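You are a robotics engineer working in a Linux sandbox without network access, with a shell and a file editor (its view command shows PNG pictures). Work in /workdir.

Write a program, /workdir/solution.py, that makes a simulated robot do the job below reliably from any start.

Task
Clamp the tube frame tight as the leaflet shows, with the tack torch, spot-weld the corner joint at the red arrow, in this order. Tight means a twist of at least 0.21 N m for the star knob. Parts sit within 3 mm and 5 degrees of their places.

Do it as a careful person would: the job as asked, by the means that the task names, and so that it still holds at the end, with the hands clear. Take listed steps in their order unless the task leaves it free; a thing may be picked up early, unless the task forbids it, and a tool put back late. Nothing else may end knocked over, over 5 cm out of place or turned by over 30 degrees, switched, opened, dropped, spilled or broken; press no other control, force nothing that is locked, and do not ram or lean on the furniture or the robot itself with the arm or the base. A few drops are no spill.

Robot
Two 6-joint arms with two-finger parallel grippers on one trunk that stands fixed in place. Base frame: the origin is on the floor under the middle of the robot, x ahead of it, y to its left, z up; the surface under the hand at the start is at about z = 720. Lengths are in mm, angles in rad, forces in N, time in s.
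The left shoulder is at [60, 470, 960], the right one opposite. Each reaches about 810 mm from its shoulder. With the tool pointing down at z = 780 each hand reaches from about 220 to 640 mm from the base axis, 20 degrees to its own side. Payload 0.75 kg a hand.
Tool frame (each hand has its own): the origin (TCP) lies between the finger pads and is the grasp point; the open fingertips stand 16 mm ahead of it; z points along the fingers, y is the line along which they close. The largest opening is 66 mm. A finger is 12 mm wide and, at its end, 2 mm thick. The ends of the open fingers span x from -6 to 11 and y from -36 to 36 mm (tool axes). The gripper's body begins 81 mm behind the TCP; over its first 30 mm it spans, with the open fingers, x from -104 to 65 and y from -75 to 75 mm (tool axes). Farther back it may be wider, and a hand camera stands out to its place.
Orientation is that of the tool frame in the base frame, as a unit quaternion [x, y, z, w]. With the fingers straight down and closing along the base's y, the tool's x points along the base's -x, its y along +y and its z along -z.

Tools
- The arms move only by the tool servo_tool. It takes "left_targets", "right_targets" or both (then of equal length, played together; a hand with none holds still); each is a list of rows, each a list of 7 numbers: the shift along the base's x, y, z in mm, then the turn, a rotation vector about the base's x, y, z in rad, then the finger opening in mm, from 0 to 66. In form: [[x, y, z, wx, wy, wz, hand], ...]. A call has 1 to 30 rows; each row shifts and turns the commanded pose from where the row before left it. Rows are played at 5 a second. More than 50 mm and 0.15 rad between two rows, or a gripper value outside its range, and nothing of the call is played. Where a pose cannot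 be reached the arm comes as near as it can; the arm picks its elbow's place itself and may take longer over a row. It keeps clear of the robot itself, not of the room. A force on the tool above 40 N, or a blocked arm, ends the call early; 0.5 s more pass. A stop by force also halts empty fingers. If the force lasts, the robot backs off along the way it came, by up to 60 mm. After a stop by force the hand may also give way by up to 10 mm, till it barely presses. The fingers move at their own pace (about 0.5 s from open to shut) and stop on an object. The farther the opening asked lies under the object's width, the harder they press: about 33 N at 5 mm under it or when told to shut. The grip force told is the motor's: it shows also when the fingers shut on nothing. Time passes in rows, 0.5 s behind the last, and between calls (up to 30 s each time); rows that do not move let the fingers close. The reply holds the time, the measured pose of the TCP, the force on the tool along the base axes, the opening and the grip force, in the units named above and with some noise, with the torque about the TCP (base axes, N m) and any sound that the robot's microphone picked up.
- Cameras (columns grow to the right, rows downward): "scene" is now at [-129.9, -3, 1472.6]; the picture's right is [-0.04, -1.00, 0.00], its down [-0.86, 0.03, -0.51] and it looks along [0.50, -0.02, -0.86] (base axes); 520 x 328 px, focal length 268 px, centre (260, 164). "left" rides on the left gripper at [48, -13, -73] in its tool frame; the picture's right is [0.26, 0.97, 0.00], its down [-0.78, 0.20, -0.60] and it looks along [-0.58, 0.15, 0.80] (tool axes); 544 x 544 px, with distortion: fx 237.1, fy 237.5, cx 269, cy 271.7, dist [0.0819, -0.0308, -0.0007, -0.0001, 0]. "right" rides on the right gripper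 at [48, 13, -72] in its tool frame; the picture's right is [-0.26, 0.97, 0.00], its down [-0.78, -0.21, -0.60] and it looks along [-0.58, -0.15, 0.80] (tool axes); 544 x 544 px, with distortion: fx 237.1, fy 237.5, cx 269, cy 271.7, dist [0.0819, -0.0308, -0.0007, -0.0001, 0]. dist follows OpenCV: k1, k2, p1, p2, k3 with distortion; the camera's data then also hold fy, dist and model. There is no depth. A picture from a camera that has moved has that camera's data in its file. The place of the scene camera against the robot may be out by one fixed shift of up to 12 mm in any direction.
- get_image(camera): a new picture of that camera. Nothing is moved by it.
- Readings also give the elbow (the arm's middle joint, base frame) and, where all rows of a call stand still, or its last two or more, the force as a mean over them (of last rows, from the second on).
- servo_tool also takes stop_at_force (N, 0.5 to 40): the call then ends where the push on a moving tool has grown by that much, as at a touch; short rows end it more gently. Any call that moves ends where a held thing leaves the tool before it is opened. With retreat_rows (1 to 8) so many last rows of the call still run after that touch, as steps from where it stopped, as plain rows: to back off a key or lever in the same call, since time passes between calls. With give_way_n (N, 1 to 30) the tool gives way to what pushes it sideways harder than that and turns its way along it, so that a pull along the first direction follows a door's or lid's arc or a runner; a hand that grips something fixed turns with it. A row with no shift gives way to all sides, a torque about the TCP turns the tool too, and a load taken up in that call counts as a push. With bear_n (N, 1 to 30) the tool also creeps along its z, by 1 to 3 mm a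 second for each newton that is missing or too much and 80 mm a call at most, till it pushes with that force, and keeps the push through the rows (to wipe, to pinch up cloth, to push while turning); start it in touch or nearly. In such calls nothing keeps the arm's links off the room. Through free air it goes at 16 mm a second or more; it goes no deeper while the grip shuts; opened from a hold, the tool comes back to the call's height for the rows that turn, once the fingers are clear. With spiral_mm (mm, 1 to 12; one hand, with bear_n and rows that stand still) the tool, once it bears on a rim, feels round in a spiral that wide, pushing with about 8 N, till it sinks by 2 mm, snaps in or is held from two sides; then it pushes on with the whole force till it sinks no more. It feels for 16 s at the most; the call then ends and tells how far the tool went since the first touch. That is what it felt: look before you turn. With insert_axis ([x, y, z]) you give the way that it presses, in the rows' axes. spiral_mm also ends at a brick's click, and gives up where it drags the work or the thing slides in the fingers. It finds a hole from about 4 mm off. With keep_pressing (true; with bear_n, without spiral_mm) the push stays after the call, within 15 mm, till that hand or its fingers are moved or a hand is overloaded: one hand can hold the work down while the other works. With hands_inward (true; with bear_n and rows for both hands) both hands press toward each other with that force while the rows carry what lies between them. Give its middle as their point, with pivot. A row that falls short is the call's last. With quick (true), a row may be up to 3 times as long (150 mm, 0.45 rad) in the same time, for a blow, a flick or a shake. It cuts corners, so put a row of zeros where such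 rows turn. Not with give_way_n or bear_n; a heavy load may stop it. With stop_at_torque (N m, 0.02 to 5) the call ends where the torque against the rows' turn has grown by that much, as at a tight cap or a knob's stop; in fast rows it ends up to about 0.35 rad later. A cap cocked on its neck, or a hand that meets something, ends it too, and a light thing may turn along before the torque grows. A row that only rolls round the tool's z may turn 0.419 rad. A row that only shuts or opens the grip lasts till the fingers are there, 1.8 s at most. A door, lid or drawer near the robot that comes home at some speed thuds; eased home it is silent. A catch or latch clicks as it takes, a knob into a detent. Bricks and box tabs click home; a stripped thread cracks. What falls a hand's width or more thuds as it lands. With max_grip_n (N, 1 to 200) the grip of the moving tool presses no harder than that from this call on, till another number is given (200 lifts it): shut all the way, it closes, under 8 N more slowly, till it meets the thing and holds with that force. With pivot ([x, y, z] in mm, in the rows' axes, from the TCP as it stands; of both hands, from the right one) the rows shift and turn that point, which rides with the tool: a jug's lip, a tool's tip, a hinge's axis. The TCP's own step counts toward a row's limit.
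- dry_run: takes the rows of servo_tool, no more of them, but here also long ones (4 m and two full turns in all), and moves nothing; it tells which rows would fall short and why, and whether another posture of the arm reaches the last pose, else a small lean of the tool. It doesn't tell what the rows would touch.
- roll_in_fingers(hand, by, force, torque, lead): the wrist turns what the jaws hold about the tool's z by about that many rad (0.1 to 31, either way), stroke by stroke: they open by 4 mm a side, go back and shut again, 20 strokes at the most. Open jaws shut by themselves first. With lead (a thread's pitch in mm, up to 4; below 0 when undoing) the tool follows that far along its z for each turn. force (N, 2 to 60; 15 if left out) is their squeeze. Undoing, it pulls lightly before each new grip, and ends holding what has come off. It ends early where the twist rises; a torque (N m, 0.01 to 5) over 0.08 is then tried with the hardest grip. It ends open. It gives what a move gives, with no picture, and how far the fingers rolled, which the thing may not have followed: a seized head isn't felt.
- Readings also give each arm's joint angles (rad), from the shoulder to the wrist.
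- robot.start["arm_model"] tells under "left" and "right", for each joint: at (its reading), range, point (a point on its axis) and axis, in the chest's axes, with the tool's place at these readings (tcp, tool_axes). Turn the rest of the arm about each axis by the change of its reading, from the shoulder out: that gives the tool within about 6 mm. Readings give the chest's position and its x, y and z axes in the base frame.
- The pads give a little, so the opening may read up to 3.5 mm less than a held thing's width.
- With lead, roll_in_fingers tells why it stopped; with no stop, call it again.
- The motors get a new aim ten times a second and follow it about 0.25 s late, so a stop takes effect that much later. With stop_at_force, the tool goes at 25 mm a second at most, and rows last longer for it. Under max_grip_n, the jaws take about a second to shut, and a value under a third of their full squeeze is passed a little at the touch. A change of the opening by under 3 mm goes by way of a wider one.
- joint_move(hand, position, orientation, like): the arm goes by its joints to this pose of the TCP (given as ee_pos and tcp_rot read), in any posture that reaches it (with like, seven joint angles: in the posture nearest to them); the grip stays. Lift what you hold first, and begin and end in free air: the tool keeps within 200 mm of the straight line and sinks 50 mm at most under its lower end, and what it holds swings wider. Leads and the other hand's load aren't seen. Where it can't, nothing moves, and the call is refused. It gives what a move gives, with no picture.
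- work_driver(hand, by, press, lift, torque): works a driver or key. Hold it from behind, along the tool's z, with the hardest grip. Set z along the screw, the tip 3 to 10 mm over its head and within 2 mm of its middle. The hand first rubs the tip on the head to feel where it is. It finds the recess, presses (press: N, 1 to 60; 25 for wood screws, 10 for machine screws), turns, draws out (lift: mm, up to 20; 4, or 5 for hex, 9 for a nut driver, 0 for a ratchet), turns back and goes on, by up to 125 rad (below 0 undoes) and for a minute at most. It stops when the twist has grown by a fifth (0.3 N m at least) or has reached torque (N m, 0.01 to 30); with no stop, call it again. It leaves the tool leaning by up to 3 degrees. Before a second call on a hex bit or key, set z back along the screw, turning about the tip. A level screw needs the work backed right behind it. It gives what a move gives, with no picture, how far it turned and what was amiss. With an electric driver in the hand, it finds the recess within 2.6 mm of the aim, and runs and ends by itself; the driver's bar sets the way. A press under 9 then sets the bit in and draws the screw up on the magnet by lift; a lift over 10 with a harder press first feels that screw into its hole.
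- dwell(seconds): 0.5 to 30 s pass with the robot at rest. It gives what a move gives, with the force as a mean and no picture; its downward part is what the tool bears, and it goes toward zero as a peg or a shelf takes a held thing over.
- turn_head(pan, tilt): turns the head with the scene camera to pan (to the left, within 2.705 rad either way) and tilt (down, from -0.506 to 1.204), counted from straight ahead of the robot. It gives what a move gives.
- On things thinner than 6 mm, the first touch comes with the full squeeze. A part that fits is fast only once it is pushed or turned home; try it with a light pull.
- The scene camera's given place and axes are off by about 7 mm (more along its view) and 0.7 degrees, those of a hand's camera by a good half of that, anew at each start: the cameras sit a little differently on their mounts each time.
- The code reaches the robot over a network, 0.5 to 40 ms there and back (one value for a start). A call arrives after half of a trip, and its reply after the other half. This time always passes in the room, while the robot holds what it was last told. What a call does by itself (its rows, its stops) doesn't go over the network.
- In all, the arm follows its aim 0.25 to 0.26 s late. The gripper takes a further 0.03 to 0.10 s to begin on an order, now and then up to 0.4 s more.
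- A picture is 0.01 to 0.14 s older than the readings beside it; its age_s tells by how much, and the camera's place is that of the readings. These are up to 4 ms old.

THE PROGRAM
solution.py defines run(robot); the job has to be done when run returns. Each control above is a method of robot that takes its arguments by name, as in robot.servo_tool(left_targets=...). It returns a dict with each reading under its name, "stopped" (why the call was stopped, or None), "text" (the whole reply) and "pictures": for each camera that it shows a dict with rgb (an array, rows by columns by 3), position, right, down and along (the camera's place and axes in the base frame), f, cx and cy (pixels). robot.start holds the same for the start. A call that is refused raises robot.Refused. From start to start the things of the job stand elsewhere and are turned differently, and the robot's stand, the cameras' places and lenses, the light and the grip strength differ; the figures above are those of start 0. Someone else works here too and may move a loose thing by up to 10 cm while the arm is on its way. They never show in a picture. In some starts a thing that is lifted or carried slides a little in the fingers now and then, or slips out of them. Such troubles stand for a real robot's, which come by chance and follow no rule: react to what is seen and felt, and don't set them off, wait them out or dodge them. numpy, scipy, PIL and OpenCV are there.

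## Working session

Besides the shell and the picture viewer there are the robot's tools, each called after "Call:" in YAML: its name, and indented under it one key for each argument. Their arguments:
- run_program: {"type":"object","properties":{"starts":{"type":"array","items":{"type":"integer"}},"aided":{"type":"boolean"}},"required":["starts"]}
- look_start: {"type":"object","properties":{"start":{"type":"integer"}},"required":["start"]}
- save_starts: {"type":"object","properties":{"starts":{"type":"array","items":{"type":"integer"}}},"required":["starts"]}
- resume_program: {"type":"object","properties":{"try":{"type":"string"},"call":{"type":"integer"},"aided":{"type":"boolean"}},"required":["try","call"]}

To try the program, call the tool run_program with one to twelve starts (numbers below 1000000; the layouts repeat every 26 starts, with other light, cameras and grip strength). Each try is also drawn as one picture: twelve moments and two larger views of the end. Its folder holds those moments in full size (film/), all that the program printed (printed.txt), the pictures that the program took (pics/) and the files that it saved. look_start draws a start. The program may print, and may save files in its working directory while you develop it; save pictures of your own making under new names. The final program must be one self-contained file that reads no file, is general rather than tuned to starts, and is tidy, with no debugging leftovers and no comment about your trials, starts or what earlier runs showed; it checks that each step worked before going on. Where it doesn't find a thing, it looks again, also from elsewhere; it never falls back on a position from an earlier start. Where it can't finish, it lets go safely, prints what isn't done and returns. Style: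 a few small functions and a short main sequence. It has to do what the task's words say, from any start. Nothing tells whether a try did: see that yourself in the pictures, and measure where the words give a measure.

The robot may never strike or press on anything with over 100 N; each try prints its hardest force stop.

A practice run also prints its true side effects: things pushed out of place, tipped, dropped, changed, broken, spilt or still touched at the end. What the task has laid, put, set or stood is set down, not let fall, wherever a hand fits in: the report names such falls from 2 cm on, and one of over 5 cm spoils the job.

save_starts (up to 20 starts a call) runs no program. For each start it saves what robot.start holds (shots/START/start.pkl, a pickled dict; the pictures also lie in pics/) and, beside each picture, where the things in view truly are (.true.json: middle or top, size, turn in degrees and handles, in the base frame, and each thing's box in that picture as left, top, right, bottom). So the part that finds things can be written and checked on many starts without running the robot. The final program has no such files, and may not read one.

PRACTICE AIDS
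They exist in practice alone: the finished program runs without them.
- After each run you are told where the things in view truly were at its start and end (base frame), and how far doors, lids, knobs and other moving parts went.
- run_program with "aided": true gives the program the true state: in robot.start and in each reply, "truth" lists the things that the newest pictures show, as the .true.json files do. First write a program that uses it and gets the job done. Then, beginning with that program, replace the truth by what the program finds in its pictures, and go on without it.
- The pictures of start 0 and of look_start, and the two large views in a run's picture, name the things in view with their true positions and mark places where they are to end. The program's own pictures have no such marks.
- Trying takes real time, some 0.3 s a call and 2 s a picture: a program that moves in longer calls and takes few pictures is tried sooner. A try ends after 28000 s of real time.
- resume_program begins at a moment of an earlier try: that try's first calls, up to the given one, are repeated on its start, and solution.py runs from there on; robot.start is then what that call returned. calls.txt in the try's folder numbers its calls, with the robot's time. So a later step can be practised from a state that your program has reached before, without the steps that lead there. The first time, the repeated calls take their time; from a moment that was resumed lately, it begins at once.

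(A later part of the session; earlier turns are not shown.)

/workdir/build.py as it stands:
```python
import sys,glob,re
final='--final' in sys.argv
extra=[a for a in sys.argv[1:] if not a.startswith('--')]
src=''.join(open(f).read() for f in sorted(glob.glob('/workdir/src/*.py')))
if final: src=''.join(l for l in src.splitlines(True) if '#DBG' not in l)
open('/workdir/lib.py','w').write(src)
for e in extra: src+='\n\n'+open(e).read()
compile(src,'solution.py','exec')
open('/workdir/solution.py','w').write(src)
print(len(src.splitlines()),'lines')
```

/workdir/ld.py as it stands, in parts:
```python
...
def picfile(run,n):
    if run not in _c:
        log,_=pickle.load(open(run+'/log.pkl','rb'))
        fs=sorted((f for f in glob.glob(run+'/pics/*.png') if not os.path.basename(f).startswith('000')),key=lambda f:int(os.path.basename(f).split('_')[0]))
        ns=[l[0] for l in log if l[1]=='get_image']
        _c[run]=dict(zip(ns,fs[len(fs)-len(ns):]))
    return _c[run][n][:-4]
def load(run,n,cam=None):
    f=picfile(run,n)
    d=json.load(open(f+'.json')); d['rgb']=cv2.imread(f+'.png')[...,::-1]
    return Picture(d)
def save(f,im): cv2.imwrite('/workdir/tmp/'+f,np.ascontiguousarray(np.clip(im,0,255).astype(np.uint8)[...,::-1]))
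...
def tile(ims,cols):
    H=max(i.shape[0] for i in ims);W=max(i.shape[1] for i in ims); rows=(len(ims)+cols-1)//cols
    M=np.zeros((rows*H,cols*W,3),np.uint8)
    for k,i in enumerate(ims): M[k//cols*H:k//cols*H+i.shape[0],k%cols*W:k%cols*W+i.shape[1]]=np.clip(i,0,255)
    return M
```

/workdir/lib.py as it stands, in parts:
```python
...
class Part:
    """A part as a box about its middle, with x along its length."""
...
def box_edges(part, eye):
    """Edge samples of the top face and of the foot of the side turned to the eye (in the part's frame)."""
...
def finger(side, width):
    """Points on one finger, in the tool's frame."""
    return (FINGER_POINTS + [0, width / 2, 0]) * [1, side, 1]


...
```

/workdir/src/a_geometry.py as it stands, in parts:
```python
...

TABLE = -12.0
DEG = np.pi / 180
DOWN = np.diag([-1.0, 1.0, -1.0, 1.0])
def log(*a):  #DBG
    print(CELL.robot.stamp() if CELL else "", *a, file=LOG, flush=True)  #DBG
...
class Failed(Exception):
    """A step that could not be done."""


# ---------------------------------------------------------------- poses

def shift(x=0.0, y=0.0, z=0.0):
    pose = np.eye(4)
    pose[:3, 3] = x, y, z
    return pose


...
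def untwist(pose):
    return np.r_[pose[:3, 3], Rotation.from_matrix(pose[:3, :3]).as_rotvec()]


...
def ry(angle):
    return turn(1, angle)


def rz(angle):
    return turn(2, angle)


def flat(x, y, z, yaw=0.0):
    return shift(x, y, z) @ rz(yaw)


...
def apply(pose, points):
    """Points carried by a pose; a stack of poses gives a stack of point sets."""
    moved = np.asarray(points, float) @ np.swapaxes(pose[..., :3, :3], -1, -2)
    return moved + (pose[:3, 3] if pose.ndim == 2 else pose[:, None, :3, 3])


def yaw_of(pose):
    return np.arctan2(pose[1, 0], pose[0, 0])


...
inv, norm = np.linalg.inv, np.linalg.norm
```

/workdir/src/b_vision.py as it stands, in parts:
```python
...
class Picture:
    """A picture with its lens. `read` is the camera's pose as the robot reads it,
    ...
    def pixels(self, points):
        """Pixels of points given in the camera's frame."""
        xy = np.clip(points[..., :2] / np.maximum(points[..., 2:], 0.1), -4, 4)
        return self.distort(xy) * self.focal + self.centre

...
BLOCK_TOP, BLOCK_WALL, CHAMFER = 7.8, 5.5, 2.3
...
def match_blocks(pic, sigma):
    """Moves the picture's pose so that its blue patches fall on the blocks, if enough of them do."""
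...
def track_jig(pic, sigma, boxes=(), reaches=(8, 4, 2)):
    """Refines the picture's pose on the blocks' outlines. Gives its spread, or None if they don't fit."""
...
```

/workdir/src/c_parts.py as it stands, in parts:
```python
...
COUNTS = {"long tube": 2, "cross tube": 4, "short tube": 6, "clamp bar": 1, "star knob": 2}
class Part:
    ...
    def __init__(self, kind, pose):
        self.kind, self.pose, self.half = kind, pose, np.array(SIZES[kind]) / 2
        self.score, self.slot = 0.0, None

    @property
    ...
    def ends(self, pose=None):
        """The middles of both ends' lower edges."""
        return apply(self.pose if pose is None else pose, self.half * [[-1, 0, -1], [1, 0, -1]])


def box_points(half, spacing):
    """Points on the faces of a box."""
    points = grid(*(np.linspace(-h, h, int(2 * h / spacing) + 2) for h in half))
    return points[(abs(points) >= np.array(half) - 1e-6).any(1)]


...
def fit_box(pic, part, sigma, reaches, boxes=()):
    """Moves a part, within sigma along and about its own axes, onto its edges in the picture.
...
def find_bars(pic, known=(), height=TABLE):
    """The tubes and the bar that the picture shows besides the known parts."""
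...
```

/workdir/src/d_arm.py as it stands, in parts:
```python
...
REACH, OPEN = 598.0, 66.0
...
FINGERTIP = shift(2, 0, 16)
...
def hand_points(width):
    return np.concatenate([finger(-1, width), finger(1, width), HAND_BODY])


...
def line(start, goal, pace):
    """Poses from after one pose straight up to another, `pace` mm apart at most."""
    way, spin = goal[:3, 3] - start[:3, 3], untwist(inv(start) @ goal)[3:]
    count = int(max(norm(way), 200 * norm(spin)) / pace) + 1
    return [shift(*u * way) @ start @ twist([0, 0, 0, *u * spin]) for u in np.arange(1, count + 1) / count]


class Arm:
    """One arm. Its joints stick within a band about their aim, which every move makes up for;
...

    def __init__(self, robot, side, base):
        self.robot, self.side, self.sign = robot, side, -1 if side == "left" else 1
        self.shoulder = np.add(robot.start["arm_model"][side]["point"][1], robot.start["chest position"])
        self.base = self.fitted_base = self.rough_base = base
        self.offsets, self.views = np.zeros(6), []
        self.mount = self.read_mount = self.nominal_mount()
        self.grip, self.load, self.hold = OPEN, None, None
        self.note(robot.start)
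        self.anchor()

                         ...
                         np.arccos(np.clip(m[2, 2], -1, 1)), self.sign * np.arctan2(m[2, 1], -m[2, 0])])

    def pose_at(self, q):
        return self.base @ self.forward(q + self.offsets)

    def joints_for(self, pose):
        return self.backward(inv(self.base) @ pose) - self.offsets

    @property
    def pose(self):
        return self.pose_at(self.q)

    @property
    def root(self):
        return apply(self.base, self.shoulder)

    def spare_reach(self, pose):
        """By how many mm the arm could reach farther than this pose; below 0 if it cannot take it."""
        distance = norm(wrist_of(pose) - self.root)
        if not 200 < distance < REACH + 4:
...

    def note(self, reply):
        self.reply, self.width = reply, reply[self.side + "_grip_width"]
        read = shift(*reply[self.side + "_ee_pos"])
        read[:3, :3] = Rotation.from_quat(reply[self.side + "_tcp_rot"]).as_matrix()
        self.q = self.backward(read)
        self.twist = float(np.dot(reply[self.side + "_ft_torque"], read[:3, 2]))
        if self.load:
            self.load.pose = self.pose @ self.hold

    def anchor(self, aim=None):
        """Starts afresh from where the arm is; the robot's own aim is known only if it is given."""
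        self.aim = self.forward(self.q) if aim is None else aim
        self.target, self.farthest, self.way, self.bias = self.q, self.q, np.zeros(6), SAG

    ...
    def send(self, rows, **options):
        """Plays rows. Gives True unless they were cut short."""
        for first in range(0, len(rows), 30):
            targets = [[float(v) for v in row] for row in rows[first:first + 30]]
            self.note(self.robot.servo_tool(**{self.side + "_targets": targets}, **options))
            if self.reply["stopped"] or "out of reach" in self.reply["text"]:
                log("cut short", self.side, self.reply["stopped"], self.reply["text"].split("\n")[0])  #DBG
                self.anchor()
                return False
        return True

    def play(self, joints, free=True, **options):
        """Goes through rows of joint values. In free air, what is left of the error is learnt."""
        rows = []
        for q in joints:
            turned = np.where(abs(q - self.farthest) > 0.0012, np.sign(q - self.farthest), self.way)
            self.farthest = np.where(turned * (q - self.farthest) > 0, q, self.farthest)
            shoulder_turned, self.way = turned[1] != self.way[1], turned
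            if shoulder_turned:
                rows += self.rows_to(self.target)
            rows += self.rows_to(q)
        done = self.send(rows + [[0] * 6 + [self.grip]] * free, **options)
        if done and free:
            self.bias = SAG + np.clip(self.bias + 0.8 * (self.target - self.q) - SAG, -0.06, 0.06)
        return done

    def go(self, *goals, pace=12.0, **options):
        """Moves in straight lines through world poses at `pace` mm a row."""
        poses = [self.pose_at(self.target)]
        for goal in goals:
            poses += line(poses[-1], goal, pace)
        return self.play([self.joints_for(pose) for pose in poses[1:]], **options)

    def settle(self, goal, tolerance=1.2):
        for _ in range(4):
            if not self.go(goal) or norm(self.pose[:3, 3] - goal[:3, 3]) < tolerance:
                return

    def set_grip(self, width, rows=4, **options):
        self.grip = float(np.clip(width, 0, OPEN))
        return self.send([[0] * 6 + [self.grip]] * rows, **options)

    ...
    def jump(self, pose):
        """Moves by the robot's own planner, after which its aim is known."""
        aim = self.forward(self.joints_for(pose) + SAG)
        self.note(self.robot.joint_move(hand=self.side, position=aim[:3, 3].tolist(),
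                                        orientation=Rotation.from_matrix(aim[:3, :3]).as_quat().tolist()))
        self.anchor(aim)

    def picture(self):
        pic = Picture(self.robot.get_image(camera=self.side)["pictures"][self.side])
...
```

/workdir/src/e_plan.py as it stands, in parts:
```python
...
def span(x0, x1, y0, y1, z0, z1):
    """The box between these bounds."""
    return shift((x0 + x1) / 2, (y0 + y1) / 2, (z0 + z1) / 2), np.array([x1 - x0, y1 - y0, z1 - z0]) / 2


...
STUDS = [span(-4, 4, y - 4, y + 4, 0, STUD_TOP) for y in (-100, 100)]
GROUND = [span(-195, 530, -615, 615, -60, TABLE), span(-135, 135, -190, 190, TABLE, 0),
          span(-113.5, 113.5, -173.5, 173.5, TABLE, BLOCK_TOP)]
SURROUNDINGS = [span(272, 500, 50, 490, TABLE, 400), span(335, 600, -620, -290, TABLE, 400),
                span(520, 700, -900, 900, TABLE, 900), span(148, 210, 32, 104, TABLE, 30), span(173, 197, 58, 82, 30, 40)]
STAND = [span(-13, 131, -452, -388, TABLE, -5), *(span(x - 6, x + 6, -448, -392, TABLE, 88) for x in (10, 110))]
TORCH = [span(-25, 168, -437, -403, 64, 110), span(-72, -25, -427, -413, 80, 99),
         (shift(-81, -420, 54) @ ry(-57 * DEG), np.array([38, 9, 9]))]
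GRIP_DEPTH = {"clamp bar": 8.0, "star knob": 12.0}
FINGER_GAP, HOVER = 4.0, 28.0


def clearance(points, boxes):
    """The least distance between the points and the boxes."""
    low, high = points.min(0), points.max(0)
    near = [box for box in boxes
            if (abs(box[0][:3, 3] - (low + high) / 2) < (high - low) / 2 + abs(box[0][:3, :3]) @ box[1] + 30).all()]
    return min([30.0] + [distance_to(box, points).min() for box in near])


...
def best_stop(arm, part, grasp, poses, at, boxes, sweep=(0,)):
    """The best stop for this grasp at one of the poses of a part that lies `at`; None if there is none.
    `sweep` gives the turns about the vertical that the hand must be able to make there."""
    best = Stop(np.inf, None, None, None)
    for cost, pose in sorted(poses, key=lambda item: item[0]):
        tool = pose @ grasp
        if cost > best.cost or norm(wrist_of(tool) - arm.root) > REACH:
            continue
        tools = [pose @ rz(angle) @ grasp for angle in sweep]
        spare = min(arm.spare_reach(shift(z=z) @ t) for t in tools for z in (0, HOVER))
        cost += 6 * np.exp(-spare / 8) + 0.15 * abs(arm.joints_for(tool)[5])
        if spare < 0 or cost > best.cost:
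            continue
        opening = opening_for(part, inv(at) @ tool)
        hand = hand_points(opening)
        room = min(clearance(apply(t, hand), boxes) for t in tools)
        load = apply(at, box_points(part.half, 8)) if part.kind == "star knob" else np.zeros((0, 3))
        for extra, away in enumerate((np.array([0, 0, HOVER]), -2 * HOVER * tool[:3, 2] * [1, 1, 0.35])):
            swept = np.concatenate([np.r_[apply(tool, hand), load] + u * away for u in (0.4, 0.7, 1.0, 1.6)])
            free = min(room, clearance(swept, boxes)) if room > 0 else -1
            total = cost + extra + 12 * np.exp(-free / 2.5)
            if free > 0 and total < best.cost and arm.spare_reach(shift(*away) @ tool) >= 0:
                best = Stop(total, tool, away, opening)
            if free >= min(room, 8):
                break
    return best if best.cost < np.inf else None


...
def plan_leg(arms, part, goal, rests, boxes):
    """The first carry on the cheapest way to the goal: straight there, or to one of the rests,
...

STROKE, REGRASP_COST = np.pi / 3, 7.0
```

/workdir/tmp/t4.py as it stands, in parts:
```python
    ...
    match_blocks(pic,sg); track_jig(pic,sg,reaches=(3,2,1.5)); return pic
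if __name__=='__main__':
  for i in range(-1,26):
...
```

```bash
cd /workdir && python3 - <<'EOF'
s=open('/workdir/src/c_parts.py').read()
s=s.replace('''        self.score, self.slot = 0.0, None
''','''        self.score, self.placed = 0.0, False
        self.points = box_points(self.half, 8)
        if kind == "star knob":
            self.points = self.points[norm(self.points[:, :2], axis=1) < 17.5]
''')
s=s.replace('''    @property
    def box(self):
        return self.pose, self.half
''','''    @property
    def box(self):
        return self.pose, self.half * ([0.9, 0.9, 1] if self.kind == "star knob" else 1)
''')
open('/workdir/src/c_parts.py','w').write(s)
s=open('/workdir/src/e_plan.py').read()
s=s.replace('''GROUND = [span(-195, 530, -615, 615, -60, TABLE), span(-135, 135, -190, 190, TABLE, 0),
          span(-113.5, 113.5, -173.5, 173.5, TABLE, BLOCK_TOP)]''','''GROUND = [span(-195, 530, -615, 615, -60, TABLE - 5), span(-135, 135, -190, 190, TABLE, 0),
          span(-113.5, 113.5, -173.5, 173.5, TABLE, 3)]''')
s=s.replace('''load = apply(at, box_points(part.half, 8)) if part.kind == "star knob" else np.zeros((0, 3))''','''load = apply(at, part.points[part.points[:, 2] > 9]) if part.kind == "star knob" else np.zeros((0, 3))''')
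s=s.replace('''FINGER_GAP, HOVER = 4.0, 28.0
''','''FINGER_GAP, HOVER = 4.0, 28.0
STROKE, REGRASP_COST = np.pi / 3, 7.0
''').replace('''

STROKE, REGRASP_COST = np.pi / 3, 7.0
''' ,'''
''') if False else s
s=s.replace("\n\nSTROKE, REGRASP_COST = np.pi / 3, 7.0\n","").replace("FINGER_GAP, HOVER = 4.0, 28.0\n","FINGER_GAP, HOVER, STROKE, REGRASP_COST = 4.0, 28.0, np.pi / 3, 7.0\n")
open('/workdir/src/e_plan.py','w').write(s)
s=open('/workdir/src/a_geometry.py').read()
s=s.replace('''    """A step that could not be done."""
''','''    """A step that could not be done."""


class Again(Exception):
    """Something is not as expected: look, and try the step again."""
''')
open('/workdir/src/a_geometry.py','w').write(s)
s=open('/workdir/src/d_arm.py').read()
s=s.replace('''            if self.reply["stopped"] or "out of reach" in self.reply["text"]:
                log("cut short", self.side, self.reply["stopped"], self.reply["text"].split("\\n")[0])  #DBG
                self.anchor()
                return False
        return True
''','''            cut = self.reply["stopped"] or "out of reach" in self.reply["text"]
            if cut:
                log("cut short", self.side, self.reply["stopped"], self.reply["text"].split("\\n")[0])  #DBG
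                self.anchor()
            if self.load and self.width < 2 * self.load.half[1] - 9:
                part, self.load = self.load, None
                raise Again(f"the {part.kind} slipped out")
            if cut:
                return False
        return True
''')
s=s.replace("self.grip, self.load, self.hold = OPEN, None, None","self.grip, self.load, self.hold, self.parked = OPEN, None, None, False")
s=s.replace('''        """Goes through rows of joint values. In free air, what is left of the error is learnt."""
        rows = []
''','''        """Goes through rows of joint values. In free air, what is left of the error is learnt."""
        rows, self.parked = [], False
''')
open('/workdir/src/d_arm.py','w').write(s)
EOF
cat > src/f_cell.py <<'EOF'


# ---------------------------------------------------------------- the work cell

SCENE_ERROR = np.array([10, 10, 10, 0.012, 0.012, 0.012])
UNCALIBRATED = np.array([15, 15, 15, 0.06, 0.06, 0.06])
CALIBRATED = np.array([1.5, 1.5, 1.5, 0.005, 0.005, 0.005])
JIG_VIEWS = ((-170, 0, 200, 0, 0), (-110, 70, 110, -25, -10), (-110, -70, 110, 25, -10), (-60, 0, 80, 0, 20),
             (-40, -50, 90, 70, 15), (0, 0, 120, 130, 25), (20, 0, 90, 160, 25), (-130, 0, 75, 0, 0),
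             (-40, 50, 90, -70, 15), (0, 0, 120, -130, 25))


class Cell:
    """The bench as the robot knows it."""

    def __init__(self, robot):
        self.robot, self.parts = robot, []
        self.arms = self.left, self.right = [Arm(robot, side) for side in ("left", "right")]
        self.fixed, self.torch, self.base = [], TORCH, np.eye(4)

    def obstacles(self, without=None):
        return self.fixed + self.torch + [part.box for part in self.parts if part is not without]

    def covers(self, without=None):
        """What can hide other things from a camera."""
        return STUDS + [part.box for part in self.parts if part is not without]

    def scene_picture(self):
        pic = Picture(self.robot.get_image(camera="scene")["pictures"]["scene"])
        pic.pose = self.base @ pic.read
        return pic

    def find_jig(self):
        for arm in self.arms:
            arm.jump(arm.rest_pose())
        self.base = shift(z=TABLE - BENCH_HEIGHT)
        for pan, tilt in ((None, None), (0, 1.0), (0.3, 0.9), (-0.3, 0.9)):
            if pan is not None:
                self.robot.turn_head(pan=pan, tilt=tilt)
            pic = self.scene_picture()
            if match_blocks(pic, SCENE_ERROR) and track_jig(pic, SCENE_ERROR, reaches=(3, 2, 1.5)) is not None:
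                break
        else:
            raise Failed("the jig is not to be seen")
        self.base = pic.pose @ inv(pic.read)
        for arm in self.arms:
            arm.base = arm.fitted_base = arm.rough_base = self.base
        trunk = [span(-300, 195, -620, 620, 0, 835), span(-60, 165, 365, 575, 0, 1000), span(-60, 165, -575, -365, 0, 1000)]
        self.fixed = GROUND + STUDS + SURROUNDINGS + STAND + [(self.base @ pose, half) for pose, half in trunk]

    def calibrate(self, arm):
        self.make_room(arm)
        for view in JIG_VIEWS:
            self.travel(arm, arm.view_of((0, 0), *view))
            pic = arm.picture()
            if arm.views or match_blocks(pic, UNCALIBRATED):
                spread = track_jig(pic, UNCALIBRATED)
                log("calib", arm.side, getattr(pic, "info", None), (pic.pose - arm.pose @ arm.mount)[:3, 3])  #DBG
                if spread is not None:
                    arm.calibrate(pic, spread)
        log("calibrated", arm.offsets * 1000, untwist(inv(arm.read_mount) @ arm.mount) * [1, 1, 1, 1000, 1000, 1000])  #DBG
        if len(arm.views) < 6:
            raise Failed(f"the {arm.side} camera does not see the jig well enough")

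    def look(self, arm):
        """A picture from the hand. Where it shows the jig, it corrects the arm's pose."""
        base, arm.base = arm.base, arm.fitted_base
        pic = arm.picture()
        if track_jig(pic, CALIBRATED, self.covers(), (6, 3, 1.5)) is None:
            pic.pose = base @ inv(arm.base) @ pic.pose
        arm.base = pic.pose @ inv(arm.pose @ arm.mount) @ arm.base
        arm.place_load()
        self.robot.note(kind="look", side=arm.side, cam=pic.pose, tool=arm.pose, width=arm.width, mount=arm.mount, parts=[(p.kind, p.pose) for p in self.parts], load=self.parts.index(arm.load) if arm.load in self.parts else None, info=getattr(pic, "info", None))  #DBG
        return pic

    def travel(self, arm, goal, grip=None):
        """Moves to a pose over whatever is in the way, no higher than needed."""
        boxes, points = self.obstacles(arm.load), hand_points(max(arm.width, grip or 0))[::2]
        if arm.load:
            points = np.r_[points, apply(arm.hold, arm.load.points)]
        start, ways = arm.pose_at(arm.target), []
        wanted = min(18, *(clearance(apply(pose, points), boxes) - 2 for pose in (start, goal)))
        for height in np.arange(min(start[2, 3], goal[2, 3]), 300, 15):
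            joints = arm.way_over(start, goal, height)
            ways.append((min(clearance(apply(arm.pose_at(q), points), boxes) for q in joints), -height, joints))
            if ways[-1][0] >= wanted:
                break
        room, height, joints = max(ways, key=lambda way: (way[0] // 2, way[1])) if ways[-1][0] < wanted else ways[-1]
        if room < wanted: log("tight travel", room, wanted, height)  #DBG
        arm.grip = arm.grip if grip is None else grip
        if not arm.play(joints):
            raise Again("the arm was stopped on its way")

    def park(self, arm):
        if not arm.parked:
            arm.base = arm.fitted_base
            self.travel(arm, arm.rest_pose(), OPEN)
            arm.jump(arm.rest_pose())

    def make_room(self, arm):
        self.park(self.right if arm is self.left else self.left)

    def survey(self):
        """Finds the loose tubes and the bar anew."""
        for arm in self.arms:
            self.park(arm)
        kept = [part for part in self.parts if part.placed or part.kind == "star knob"]
        found = find_bars(self.scene_picture(), kept)
        self.parts = kept
        for part in sorted(found, key=lambda part: -part.score):
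            if self.missing(part.kind):
                self.parts.append(part)
        log("survey", [(p.kind, p.pose[:2, 3], round(yaw_of(p.pose) / DEG), round(float(p.score), 2)) for p in found])  #DBG

    def missing(self, kind):
        return COUNTS[kind] - sum(part.kind == kind for part in self.parts)

    def refind(self, arm, part, doubt):
        """Measures a lying part, which may be `doubt` mm off, from the hand."""
        pic, before = self.look(arm), part.pose
        scale = pic.focal[0] / norm(part.pose[:3, 3] - pic.pose[:3, 3])
        sigma = np.array([doubt, doubt, 0.01, 1e-5, 1e-5, doubt / 100])
        score = fit_box(pic, part, sigma, (doubt * scale, doubt * scale / 2.5, 2), self.covers(part))
        log("refind", part.kind, round(float(score), 2), getattr(part, "info", None), untwist(inv(before) @ part.pose) * [1, 1, 1, 57, 57, 57], self.robot.truth(part))  #DBG
        if score < 0.5:
            part.pose = before
            raise Again(f"the {part.kind} is not where it was")
        return part.pose @ inv(before)

    def watch(self, arm):
        """Measures how the held part sits in the fingers."""
        pic, part = self.look(arm), arm.load
        before = part.pose
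        for sigma, reaches in (([3, 1, 1, 0.002, 0.02, 0.01], (7, 3, 1.5)), ([10, 1, 3, 0.002, 0.15, 0.01], (30, 14, 6, 3, 1.5))):
            score = fit_box(pic, part, np.array(sigma), reaches, self.covers(part))
            log("watch", round(float(score), 2), getattr(part, "info", None), getattr(pic, "info", None), untwist(inv(before) @ part.pose) * [1, 1, 1, 57, 57, 57], self.robot.truth(part))  #DBG
            if score >= 0.5:
                arm.hold = inv(arm.pose) @ part.pose
                return
            part.pose = before

    def take(self, leg, part):
        """Picks a part up, after checking from close by that it still lies there."""
        arm, stop = leg.arm, leg.take
        self.make_room(arm)
        self.travel(arm, shift(*1.8 * stop.away) @ stop.tool, stop.opening)
        tool = self.refind(arm, part, 10) @ stop.tool
        arm.go(shift(*0.55 * stop.away) @ tool)
        tool = self.refind(arm, part, 4) @ tool
        arm.settle(shift(*0.45 * stop.away) @ tool, 1.5)
        arm.settle(tool, 1.5)
        lying = inv(arm.pose) @ part.pose
        arm.set_grip(0, 1)
        log("gripped", arm.width, untwist(inv(tool) @ arm.pose)[:3], arm.reply[arm.side + "_gripper_force"])  #DBG
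        if abs(arm.width - 2 * part.half[1] + 2) > 4.5:
            arm.set_grip(stop.opening, 1)
            arm.go(shift(*stop.away) @ tool)
            raise Again(f"the fingers missed the {part.kind}")
        arm.load, arm.hold = part, inv(leg.grasp)
        arm.hold[[0, 2], 3] = lying[[0, 2], 3]
        arm.go(shift(*stop.away) @ tool, pace=8)
        self.watch(arm)

    def steer(self, arm, pose, tolerance):
        """Brings the held part to a pose by sight, till both its ends are within the tolerances."""
        for attempt in range(8):
            arm.go(pose @ inv(arm.hold))
            self.watch(arm)
            error = (arm.load.ends() - arm.load.ends(pose)) @ pose[:3, :3]
            log("steer", error.ravel())  #DBG
            if (abs(error) < np.array(tolerance) * (1 + attempt / 8)).all():
                return

    def release(self, arm, stop):
        part, arm.load = arm.load, None
        arm.set_grip(stop.opening, 1)
        arm.go(shift(*stop.away) @ arm.pose, pace=8)
        return part

    def set_down(self, leg):
        """Lays the held part on a rest."""
        arm, pose = leg.arm, leg.leave.tool @ inv(leg.grasp)
        self.travel(arm, shift(*leg.leave.away) @ pose @ inv(arm.hold))
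        self.steer(arm, shift(z=6) @ pose, (3, 1.5, 2.5))
        arm.go(shift(z=-2) @ pose @ inv(arm.hold), pace=4, free=False)
        part = self.release(arm, leg.leave)
        part.pose = pose
        self.refind(arm, part, 6)

    def bring(self, kind, goal, fit):
        """Brings a part of this kind to its goal, where `fit` puts it in."""
        for _ in range(10):
            try:
                part, leg, last = self.choose(kind, goal)
                log("LEG", kind, goal[:2, 3], leg.arm.side, "s", (leg.grasp @ FINGERTIP)[0, 3].round(), "lean", (np.arcsin(leg.grasp[0, 2]) / DEG).round(), "cost", np.array([leg.cost, leg.take.cost, leg.leave.cost]), last)  #DBG
                self.take(leg, part)
                if not last:
                    self.set_down(leg)
                    continue
                fit(self, leg)
                part.pose, part.placed = goal, True
                return part
            except Again as trouble:
                print(f"Looking again: {trouble}.")
                log("AGAIN", trouble)  #DBG
                self.survey()
        raise Failed(f"a {kind} could not be put in its place")

    def choose(self, kind, goal):
        loose = [part for part in self.parts if part.kind == kind and not part.placed]
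        if not loose:
            raise Again(f"a {kind} is missing")
        part = min(loose, key=lambda part: norm(part.pose[:2, 3] - goal[:2, 3]) - 20 * part.pose[2, 3])
        rests = [flat(-90, y, 20 + part.half[2], np.pi / 2) for y in (-50, 0, 50)] if any(p.placed for p in self.parts) else []
        for arm in self.arms:
            arm.base = arm.fitted_base
        return part, *plan_leg(self.arms, part, goal, rests, self.obstacles(part))
EOF
cat > src/g_fit.py <<'EOF'


# ---------------------------------------------------------------- fitting the tubes

def tipped(seat, part, end, along, height, slope):
    """The part's pose with one end that far along and above its seat, and the other end `slope` mm higher."""
    corner = shift(end * part.half[0], 0, -part.half[2])
    return seat @ shift(end * along, 0, height) @ corner @ ry(end * slope / (2 * part.half[0])) @ inv(corner)


def seated(part, seat):
    error = (part.ends() - part.ends(seat)) @ seat[:3, :3]
    log("seated?", error.ravel())  #DBG
    return (abs(error) < (4, 2.2, 3)).all()


def insert_tube(cell, leg):
    """Dips one end between the neighbours, slides it up to one of them, and lowers the other end."""
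    arm, seat = leg.arm, leg.leave.tool @ inv(leg.grasp)
    tube = arm.load
    rim = BLOCK_TOP if tube.kind == "long tube" else 20.0
    end = max((-1, 1), key=lambda end: arm.spare_reach(tipped(seat, tube, end, 0, rim, 8) @ leg.grasp))

    def pose(*where):
        return tipped(seat, tube, end, *where)

    cell.travel(arm, pose(-4, rim + 20, 8) @ inv(arm.hold))
    cell.watch(arm)
    for _ in range(4):
        cell.steer(arm, pose(-4, rim + 5, 8), (1.6, 1.2, 2.0))
        steps = ((-4, rim - 6, 8), (3, rim - 6.5, 8), (2, rim - 9, 0), (0, -4, 0))
        arm.go(*(pose(*step) @ inv(arm.hold) for step in steps), pace=3, free=False)
        cell.watch(arm)
        if seated(tube, seat):
            break
        arm.go(pose(-4, rim + 15, 8) @ inv(arm.hold), pace=6)
    else:
        raise Failed("the tube does not go in")
    cell.release(arm, leg.leave)
    tube.pose = seat
    cell.refind(arm, tube, 4)
EOF
cat > src/z_main.py <<'EOF'


# ---------------------------------------------------------------- the job

TUBE_SEATS = ([("long tube", flat(x, 0, 10, np.pi / 2)) for x in (-90, 90)]
              + [("cross tube", flat(0, y, 10)) for y in (-150, -50, 50, 150)]
              + [("short tube", flat(x, y, 10, np.pi / 2)) for y in (100, 0, -100) for x in (35, -35)])


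def job(cell):
    cell.find_jig()
    cell.survey()
    for arm in cell.arms:
        cell.calibrate(arm)
    for kind, seat in TUBE_SEATS:
        cell.bring(kind, seat, insert_tube)
        cell.robot.checkpoint(cell)  #DBG
    for arm in cell.arms:
        cell.park(arm)


def run(robot):
    import sys; sys.path.insert(0, "/workdir"); import dbg; return dbg.run(robot, globals())  #DBG
    job(Cell(robot))
EOF
python3 - <<'EOF'
s=open('/workdir/src/d_arm.py').read()
s=s.replace("def __init__(self, robot, side, base):","def __init__(self, robot, side):").replace("self.rough_base = base\n","self.rough_base = np.eye(4)\n")
s=s.replace('''        if self.load:
            self.load.pose = self.pose @ self.hold
''','''        self.place_load()

    def place_load(self):
        if self.load:
            self.load.pose = self.pose @ self.hold
''')
s=s.replace('''        self.anchor(aim)
''','''        self.anchor(aim)
        self.parked = True
''')
s=s.replace('''    def note(self, reply):''','''    def rest_pose(self):
        return self.base @ shift(*self.shoulder + [300, -60 * self.sign, -20]) @ DOWN

    def view_of(self, spot, ahead, aside, height, yaw, lean):
        """A pose near a spot, counted along the way from the shoulder to it, and drawn back into reach."""
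        heading = flat(*spot, 0, np.arctan2(*(spot - self.root[:2])[::-1]))
        poses = [heading @ shift(ahead - back, aside, height) @ ry(-lean * DEG) @ rz(yaw * DEG) @ DOWN
                 for back in range(0, 400, 10)]
        return next((pose for pose in poses if self.spare_reach(pose) > 12), self.rest_pose())

    def way_over(self, start, goal, height):
        """Rows of joint values: straight up to that height, over by the joints, and straight down."""
        up, down = (shift(z=max(height - pose[2, 3], 0)) @ pose for pose in (start, goal))
        a, b = self.joints_for(up), self.joints_for(down)
        count = int(max(norm(up[:3, 3] - down[:3, 3]) / 36, abs(b - a).max() / 0.13)) + 2
        shares = np.linspace(0, 1, count + 1)[1:]
        over = [a + (b - a) * (u + u * u * (3 - 2 * u)) / 2 for u in shares]
        rise, sink = ([self.joints_for(pose) for pose in line(*ends, 18)] for ends in ((start, up), (down, goal)))
        return rise + over + sink

    def note(self, reply):''')
open('/workdir/src/d_arm.py','w').write(s)
s=open('/workdir/src/a_geometry.py').read()
s=s.replace("TABLE = -12.0\n","BENCH_HEIGHT, TABLE = 720.0, -12.0\n")
open('/workdir/src/a_geometry.py','w').write(s)
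EOF
cat > dbg.py <<'EOF'
import pickle, time, traceback, os, json
import numpy as np
class Logged:
    """dev wrapper: logs calls and replies without pixels"""
    def __init__(s, robot):
        s._r=robot; s.log=[]; s.start=robot.start; s.Refused=robot.Refused; s.n=0; s.extra=[]; s.t=robot.start.get('t',0); s.tr=robot.start.get('truth'); s.J=None; s.g=None
    def __getattr__(s,name):
        f=getattr(s._r,name)
        def call(**kw):
            rep=f(**kw); s.n+=1; s.t=rep.get('t',s.t)
            if name=='get_image': s.tr=rep.get('truth')
            s.log.append((s.n,name,kw,{k:v for k,v in rep.items() if k!='pictures'}))
            for l in rep['text'].split('\n'):
                if any(w in l for w in ('sound','heard','click','thud','crack')): s.g['log']('SOUND',l)
            return rep
        return call
    def stamp(s): return f'[{s.n} {s.t:.0f}s]'
    def note(s,**kw): s.extra.append((s.n,kw))
    def things(s):
        t=s.tr
        if not t: return []
        if isinstance(t,dict): t=t.get('things') or sum((v if isinstance(v,list) else v.get('things',[]) for v in t.values()),[])
        return t
    def truth(s,part):
        if not s.tr: return ''
        b=s.g['CELL'].base; o=np.linalg.inv(b)[:3,3]
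        J=np.array([round((o[0]-15)/50)*50+15,round((o[1]-40)/50)*50+40,732])
        c=[t for t in s.things() if t['name']==part.kind]
        if not c: return 'T?'
        t=min(c,key=lambda t:np.linalg.norm(np.array(t['centre'])-J-part.pose[:3,3]))
        yaw=np.degrees(np.arctan2(part.pose[1,0],part.pose[0,0]))
        return f"T-err {part.pose[:3,3]-(np.array(t['centre'])-J)} yaw {(yaw-t['yaw']+90)%180-90:.1f} tilt {t.get('tilt')}/{np.degrees(np.arccos(min(part.pose[2,2],1))):.1f}"
    def checkpoint(s,cell):
        r=cell.robot
        cell.robot=None
        for a in cell.arms: a.robot=None
        st=dict(cell={k:v for k,v in cell.__dict__.items() if k not in('arms','left','right','parts')},
                parts=[dict(p.__dict__) for p in cell.parts],
                arms=[{k:(v if k!='load' else (cell.parts.index(v) if v in cell.parts else None)) for k,v in a.__dict__.items() if k!='reply'} for a in cell.arms])
        cell.robot=r
        for a in cell.arms: a.robot=r
        pickle.dump(st,open(f'state_{s.n}.pkl','wb')); s.g['log']('CHECKPOINT',s.n,'t',s.t); s.dump()
    def dump(s): pickle.dump((s.log,s.extra),open('log.pkl','wb'))
def restore(g,robot,f):
    st=pickle.load(open(f,'rb'))
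    cell=g['Cell'].__new__(g['Cell']); cell.__dict__.update(st['cell']); cell.robot=robot; cell.parts=[]
    for d in st['parts']:
        p=g['Part'](d['kind'],d['pose']); p.__dict__.update(d); cell.parts.append(p)
    cell.arms=[]
    for d in st['arms']:
        a=g['Arm'].__new__(g['Arm']); a.__dict__.update(d); a.robot=robot; a.load=None if d['load'] is None else cell.parts[d['load']]; a.reply=robot.start; cell.arms.append(a)
    cell.left,cell.right=cell.arms
    return cell
def run(robot,g):
    robot=Logged(robot); robot.g=g; g['LOG']=open('dbg.txt','w'); t0=time.time()
    try:
        if robot.start.get('t',0)>0 and 'RESUME' in g:
            g['CELL']=cell=restore(g,robot,g['RESUME']); g['resumed'](cell)
        else:
            g['CELL']=cell=g['Cell'](robot); g['job'](cell)
    except BaseException:
        traceback.print_exc(file=g['LOG']); print(traceback.format_exc()[-400:])
    finally:
        robot.dump(); print('real',round(time.time()-t0),'s'); g['LOG'].close()
EOF
python3 build.py
```

```text
1072 lines
```

Call:
run_program:
  starts: [0]
  aided: true

```text
start 0: the program ran to its end; ended at 176 s after 120 calls; force stops 0; side effects: none; picture: runs/011_start0/film.png
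truly, at the start (base frame, mm): long tube middle [479.0, 152.0, 730.0], turned 0.0 degrees; long tube middle [469.0, 204.0, 730.0], turned 4.0 degrees; cross tube middle [406.0, 263.0, 730.0], turned 4.0 degrees; cross tube middle [585.0, 275.0, 730.0], turned 0.0 degrees; cross tube middle [447.0, 366.0, 730.0], turned 3.0 degrees; cross tube middle [662.0, 390.0, 730.0], turned 83.0 degrees; short tube middle [334.0, -269.0, 730.0], turned 1.0 degrees; short tube middle [342.0, -353.0, 730.0], turned 107.0 degrees; short tube middle [473.0, -289.0, 730.0], turned 14.0 degrees; short tube middle [440.0, -355.0, 730.0], turned 2.0 degrees; short tube middle [663.0, -250.0, 730.0], turned 25.0 degrees; short tube middle [603.0, -348.0, 730.0], turned -128.0 degrees; clamp bar middle [435.0, 453.0, 725.0], turned 15.0 degrees; star knob middle [410.0, -424.0, 730.0], turned -166.0 degrees; star knob middle [384.0, -504.0, 730.0], turned 120.0 degrees; tack torch middle [497.0, -480.0, 800.0], turned 180.0 degrees
truly, at the end (base frame, mm): long tube middle [375.0, -60.0, 742.0], turned 90.0 degrees; long tube middle [375.0, -16.0, 762.0], turned -90.0 degrees; cross tube middle [406.0, 263.0, 730.0], turned 4.0 degrees; cross tube middle [585.0, 275.0, 730.0], turned 0.0 degrees; cross tube middle [447.0, 366.0, 730.0], turned 3.0 degrees; cross tube middle [662.0, 390.0, 730.0], turned 83.0 degrees; short tube middle [334.0, -269.0, 730.0], turned 1.0 degrees; short tube middle [342.0, -353.0, 730.0], turned 107.0 degrees; short tube middle [473.0, -289.0, 730.0], turned 14.0 degrees; short tube middle [440.0, -355.0, 730.0], turned 2.0 degrees; short tube middle [663.0, -250.0, 730.0], turned 25.0 degrees; short tube middle [603.0, -348.0, 730.0], turned -128.0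 degrees; clamp bar middle [435.0, 453.0, 725.0], turned 15.0 degrees; star knob middle [410.0, -424.0, 730.0], turned -166.0 degrees; star knob middle [384.0, -504.0, 730.0], turned 120.0 degrees; tack torch middle [497.0, -480.0, 800.0], turned 180.0 degrees
Looking again: the long tube is not where it was.
Looking again: a long tube is missing.
Looking again: a long tube is missing.
Looking again: a long tube is missing.
Looking again: a long tube is missing.
Looking again: a long tube is missing.
Looking again: a long tube is missing.
Looking again: a long tube is missing.
Looking again: a long tube is missing.
Looking again: a long tube is missing.
ne 60, in run
    g['CELL']=cell=g['Cell'](robot); g['job'](cell)
                                     ~~~~~~~~^^^^^^
  File "solution.py", line 1064, in job
    cell.bring(kind, seat, insert_tube)
    ~~~~~~~~~~^^^^^^^^^^^^^^^^^^^^^^^^^
  File "solution.py", line 997, in bring
    raise Failed(f"a {kind} could not be put in its place")
<run_path>.Failed: a long tube could not be put in its place

real 206 s
```

```bash
cd /workdir && grep -v survey runs/011_start0/dbg.txt | sed 's/np.float64//g' | cut -c1-200 | sed -n 11,75p
```

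```text
[25 43s] calibrated [  8.68   8.18   6.26 -57.96  35.99 -24.18] [-1.62  2.2  -3.8  -2.55  0.55  1.6 ]
[30 56s] calib right (480, 474, (0.98), 0.08) [ 1.08 -1.47 -4.34]
[32 58s] calib right (392, 392, (1.0), 0.12) [-2.    1.37  0.35]
[34 62s] calib right (443, 441, (1.0), 0.11) [ 0.56 -2.3   1.44]
[36 64s] calib right (424, 421, (0.98), 0.11) [0.55 1.14 0.21]
[38 68s] calib right (456, 441, (0.96), 0.12) [1.19 0.35 0.13]
[40 72s] calib right (408, 408, (1.0), 0.12) [ 0.19 -0.12 -0.05]
[42 74s] calib right (369, 369, (1.0), 0.14) [0.07 0.09 0.04]
[45 82s] calib right (402, 400, (0.98), 0.11) [ 0.17 -0.28  0.21]
[47 86s] calib right (439, 434, (0.98), 0.13) [-0.17 -0.31  0.03]
[49 90s] calib right (484, 484, (1.0), 0.11) [0.22 0.1  0.45]
[49 90s] calibrated [-4.65  5.11 -1.09 -4.85 -4.73 43.24] [ 1.81 -6.59  0.69  2.75  4.61  4.59]
[49 90s] LEG long tube [-90.   0.] left s 0.0 lean -10.0 cost [4.96 2.93 1.94] True
[53 102s] refind long tube 0.76 (196, 149, 8, 8) [ 1.13 -0.17 -0.   -0.    0.    0.08] T-err [-1.02 -0.41 -0.  ] yaw -0.4 tilt 0/0.0
[55 103s] refind long tube 0.72 (235, 170, 8, 8) [-0.07  0.35 -0.   -0.    0.   -0.06] T-err [-0.95 -0.77 -0.  ] yaw -0.5 tilt 0/0.0
[62 110s] gripped 19.3 [-1.48 -1.01  2.41] 32.6
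[64 112s] watch 0.6 (108, 108, 3, 3) None [ 0.1   0.09 -1.12 -0.07 -0.81  0.16] T-err [-0.89  0.93 -1.9 ] yaw -0.2 tilt 1/0.4
[66 117s] watch 0.6 (108, 85, 3, 3) (95, 75, (0.79), 0.09) [ 0.03  0.37 -1.5   0.02 -0.54 -0.22] T-err [-0.72 -1.09 -3.79] yaw -0.1 tilt 2/0.7
[68 118s] watch 0.6 (108, 85, 3, 3) (84, 82, (0.98), 0.08) [ 0.38  0.07 -0.27  0.04 -0.04 -0.  ] T-err [-0.19 -0.52 -3.81] yaw -0.3 tilt 3/1.5
[68 118s] steer [ 0.16  0.96  0.68  0.16 -0.56  0.12]
[70 122s] watch 0.6 (109, 84, 3, 3) (59, 58, (0.98), 0.08) [ 0.96 -0.04  0.15  0.04 -0.54 -0.11] T-err [-0.7   0.55 -3.95] yaw -0.2 tilt 1/0.5
[70 122s] seated? [ 0.64  1.33 -3.23  0.62 -0.03 -0.66]
[73 125s] watch 0.6 (109, 85, 3, 3) (79, 76, (0.96), 0.08) [ 0.09  0.09 -0.27  0.04  0.21 -0.06] T-err [-0.64 -0.17 -3.86] yaw 0.1 tilt 3/1.6
[73 125s] steer [ 2.54  0.47 -1.17  2.54  0.82 -2.01]
[75 126s] watch 0.6 (110, 86, 3, 3) (100, 96, (0.95), 0.09) [ 0.19  0.01 -0.07  0.04  0.03  0.01] T-err [-0.88  0.48 -3.8 ] yaw -0.8 tilt 3/1.6
[75 126s] steer [0.07 0.27 3.89 0.06 1.47 2.92]
[77 127s] watch 0.6 (110, 86, 3, 3) (88, 86, (0.98), 0.09) [0.04 0.01 0.   0.04 0.03 0.01] T-err [-0.95  0.73 -3.94] yaw 0.1 tilt 3/1.5
[77 127s] steer [-0.62 -0.37  1.44 -0.62  0.22  1.06]
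[79 130s] watch 0.6 (110, 87, 3, 3) (59, 58, (0.98), 0.07) [ 0.59 -0.03  0.09  0.04 -0.5   0.12] T-err [-0.22  0.78 -3.68] yaw -0.2 tilt 1/0.4
[79 130s] seated? [ 0.84  0.87 -2.65  0.83 -0.51 -0.71]
[82 133s] refind long tube 0.65 (245, 159, 8, 8) [-1.39  0.47 -0.    0.    0.   -0.19] T-err [-0.47 -1.39 -0.  ] yaw -0.2 tilt 0/0.0
[82 133s] CHECKPOINT 82 t 133.0
[82 133s] LEG long tube [90.  0.] left s 0.0 lean 0.0 cost [12.51  0.14  0.54] False
[84 139s] refind long tube 0.64 (233, 150, 8, 8) [-2.73  0.76 -0.    0.   -0.   -0.08] T-err [-1.72  0.24 -0.  ] yaw -0.1 tilt 0/0.0
[86 141s] refind long tube 0.73 (228, 166, 8, 8) [-1.3  -0.24 -0.    0.    0.   -0.  ] T-err [-3.   -0.09 -0.  ] yaw -0.1 tilt 0/0.0
[95 149s] gripped 19.3 [ 0.06 -0.37 -0.25] 32.7
[97 151s] watch 0.6 (106, 106, 2, 2) None [-0.59  0.02 -1.77 -0.07 -1.09  0.15] T-err [-4.44 -0.02 -2.16] yaw -0.0 tilt 1/0.9
[100 158s] watch 0.6 (106, 84, 1, 1) (120, 120, (1.0), 0.08) [ 0.13  0.12 -0.56  0.02 -0.14 -0.19] T-err [ 0.09  3.23 -2.69] yaw -0.3 tilt 1/0.2
[100 158s] steer [ 0.81  2.02 -0.3   0.8   0.15  0.93]
[102 159s] watch 0.6 (106, 85, 1, 1) (118, 118, (1.0), 0.1) [ 0.03 -0.07  0.21 -0.05  0.08  0.03] T-err [ 0.21  3.78 -1.73] yaw -0.8 tilt 2/0.4
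[102 159s] steer [-0.85 -1.47 -0.53 -0.86 -0.13 -2.92]
[104 160s] watch 0.6 (106, 95, 1, 1) (120, 120, (1.0), 0.09) [-0.25 -0.06  0.16 -0.07  0.   -0.  ] T-err [ 0.52  3.84 -1.89] yaw -0.0 tilt 2/0.5
[104 160s] steer [-0.91 -1.44 -0.67 -0.92 -1.61 -3.1 ]
[108 164s] refind long tube 0.25 (225, 108, 8, 2) [ 4.55 -0.66 -0.   -0.   -0.    0.34] T-err [-0.66  1.45 -0.  ] yaw 0.3 tilt 0/0.0
[108 164s] AGAIN the long tube is not where it was
[111 169s] AGAIN a long tube is missing
[112 169s] AGAIN a long tube is missing
[113 169s] AGAIN a long tube is missing
[114 169s] AGAIN a long tube is missing
[115 169s] AGAIN a long tube is missing
[116 169s] AGAIN a long tube is missing
[117 169s] AGAIN a long tube is missing
[118 169s] AGAIN a long tube is missing
[119 169s] AGAIN a long tube is missing
Traceback (most recent call last):
  File "/workdir/dbg.py", line 60, in run
    g['CELL']=cell=g['Cell'](robot); g['job'](cell)
                                     ~~~~~~~~^^^^^^
  File "solution.py", line 1064, in job
    cell.bring(kind, seat, insert_tube)
    ~~~~~~~~~~^^^^^^^^^^^^^^^^^^^^^^^^^
  File "solution.py", line 997, in bring
    raise Failed(f"a {kind} could not be put in its place")
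<run_path>.Failed: a long tube could not be put in its place
```

```bash
cd /workdir && cat > show.py <<'EOF'
"""show.py run n1 n2 ... : hand pictures with the model (as it was before the fit) drawn in"""
import sys; sys.path.insert(0,'/workdir')
from ld import *
def looks(run):
    log,ex=pickle.load(open(run+'/log.pkl','rb')); return log,{n:e for n,e in ex if e['kind']=='look'}
def hidden(pic,e):
    for side in (-1, 1):
        points = apply(inv(e['mount']), finger(side, e['width']))
        for near in (points[:len(points) // 2], points[len(points) // 3:]):
            cv2.fillConvexPoly(pic.hidden, cv2.convexHull(pic.pixels(near[near[:, 2] > 5]).round().astype(np.int32)), 1.0)
    pic.hidden = cv2.dilate(pic.hidden, np.ones((5, 5)))
def getpic(run,n,L):
    p=load(run,n)
    if n in L: p.pose=L[n]['cam']; hidden(p,L[n])
    return p
def draw(p,parts,k=1.,mask=True,gamma=.8):
    im=(255*(cv2.resize(p.rgb,None,fx=k,fy=k,interpolation=cv2.INTER_CUBIC).clip(0,255)/255)**gamma).astype(np.uint8)
    for kind,pose in parts:
        pt=Part(kind,pose); a,b,c=pt.half
        if kind=='star knob': e=np.array([(r*np.cos(t),r*np.sin(t),c) for t in np.arange(0,6.28,.2) for r in (4,16)])
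        else: e=box_edges(pt,apply(inv(pose),p.pose[:3,3]))[:,0]
        X=apply(inv(p.pose)@pose,e); X=X[X[:,2]>10]
        for u,v in (p.pixels(X)+.5)*k-.5:
            if 0<=u<im.shape[1]-1 and 0<=v<im.shape[0]-1: im[int(round(v)),int(round(u))]=(255,0,255) if kind!='clamp bar' else (0,255,0)
    if mask:
        cs,_=cv2.findContours(cv2.resize(p.hidden,None,fx=k,fy=k,interpolation=0).astype(np.uint8),cv2.RETR_LIST,cv2.CHAIN_APPROX_NONE); cv2.drawContours(im,cs,-1,(0,120,0),1)
    return im[::-1,::-1].copy()
if __name__=='__main__':
    a=sys.argv[1:]; k=1.;cols=3
    if a[0].startswith('-'): k,cols=map(float,a.pop(0)[1:].split(',')); cols=int(cols)
    run=glob.glob(f'/workdir/runs/{int(a[0]):03d}_start{a[0].split(":")[1]}' if ':' in a[0] and 0 else (f'/workdir/runs/{int(a[0].split(":")[0]):03d}_start'+(a[0].split(':')[1] if ':' in a[0] else '*')))[0]
    log,L=looks(run); ims=[]
    for n in map(int,a[1:]):
        p=getpic(run,n,L); im=draw(p,L[n]['parts'] if n in L else [],k)
        if p.rgb.shape[0]!=p.rgb.shape[1]: im=im[::-1,::-1].copy()
        cv2.putText(im,str(n),(4,16),0,.6,(255,255,0),2); ims.append(im)
    save('a.png',tile(ims,cols))
EOF
rm -f tmp/a.png; python3 show.py -1.4,2 11 55 64 68 108 && ls tmp/a.png
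```

```text
tmp/a.png
```

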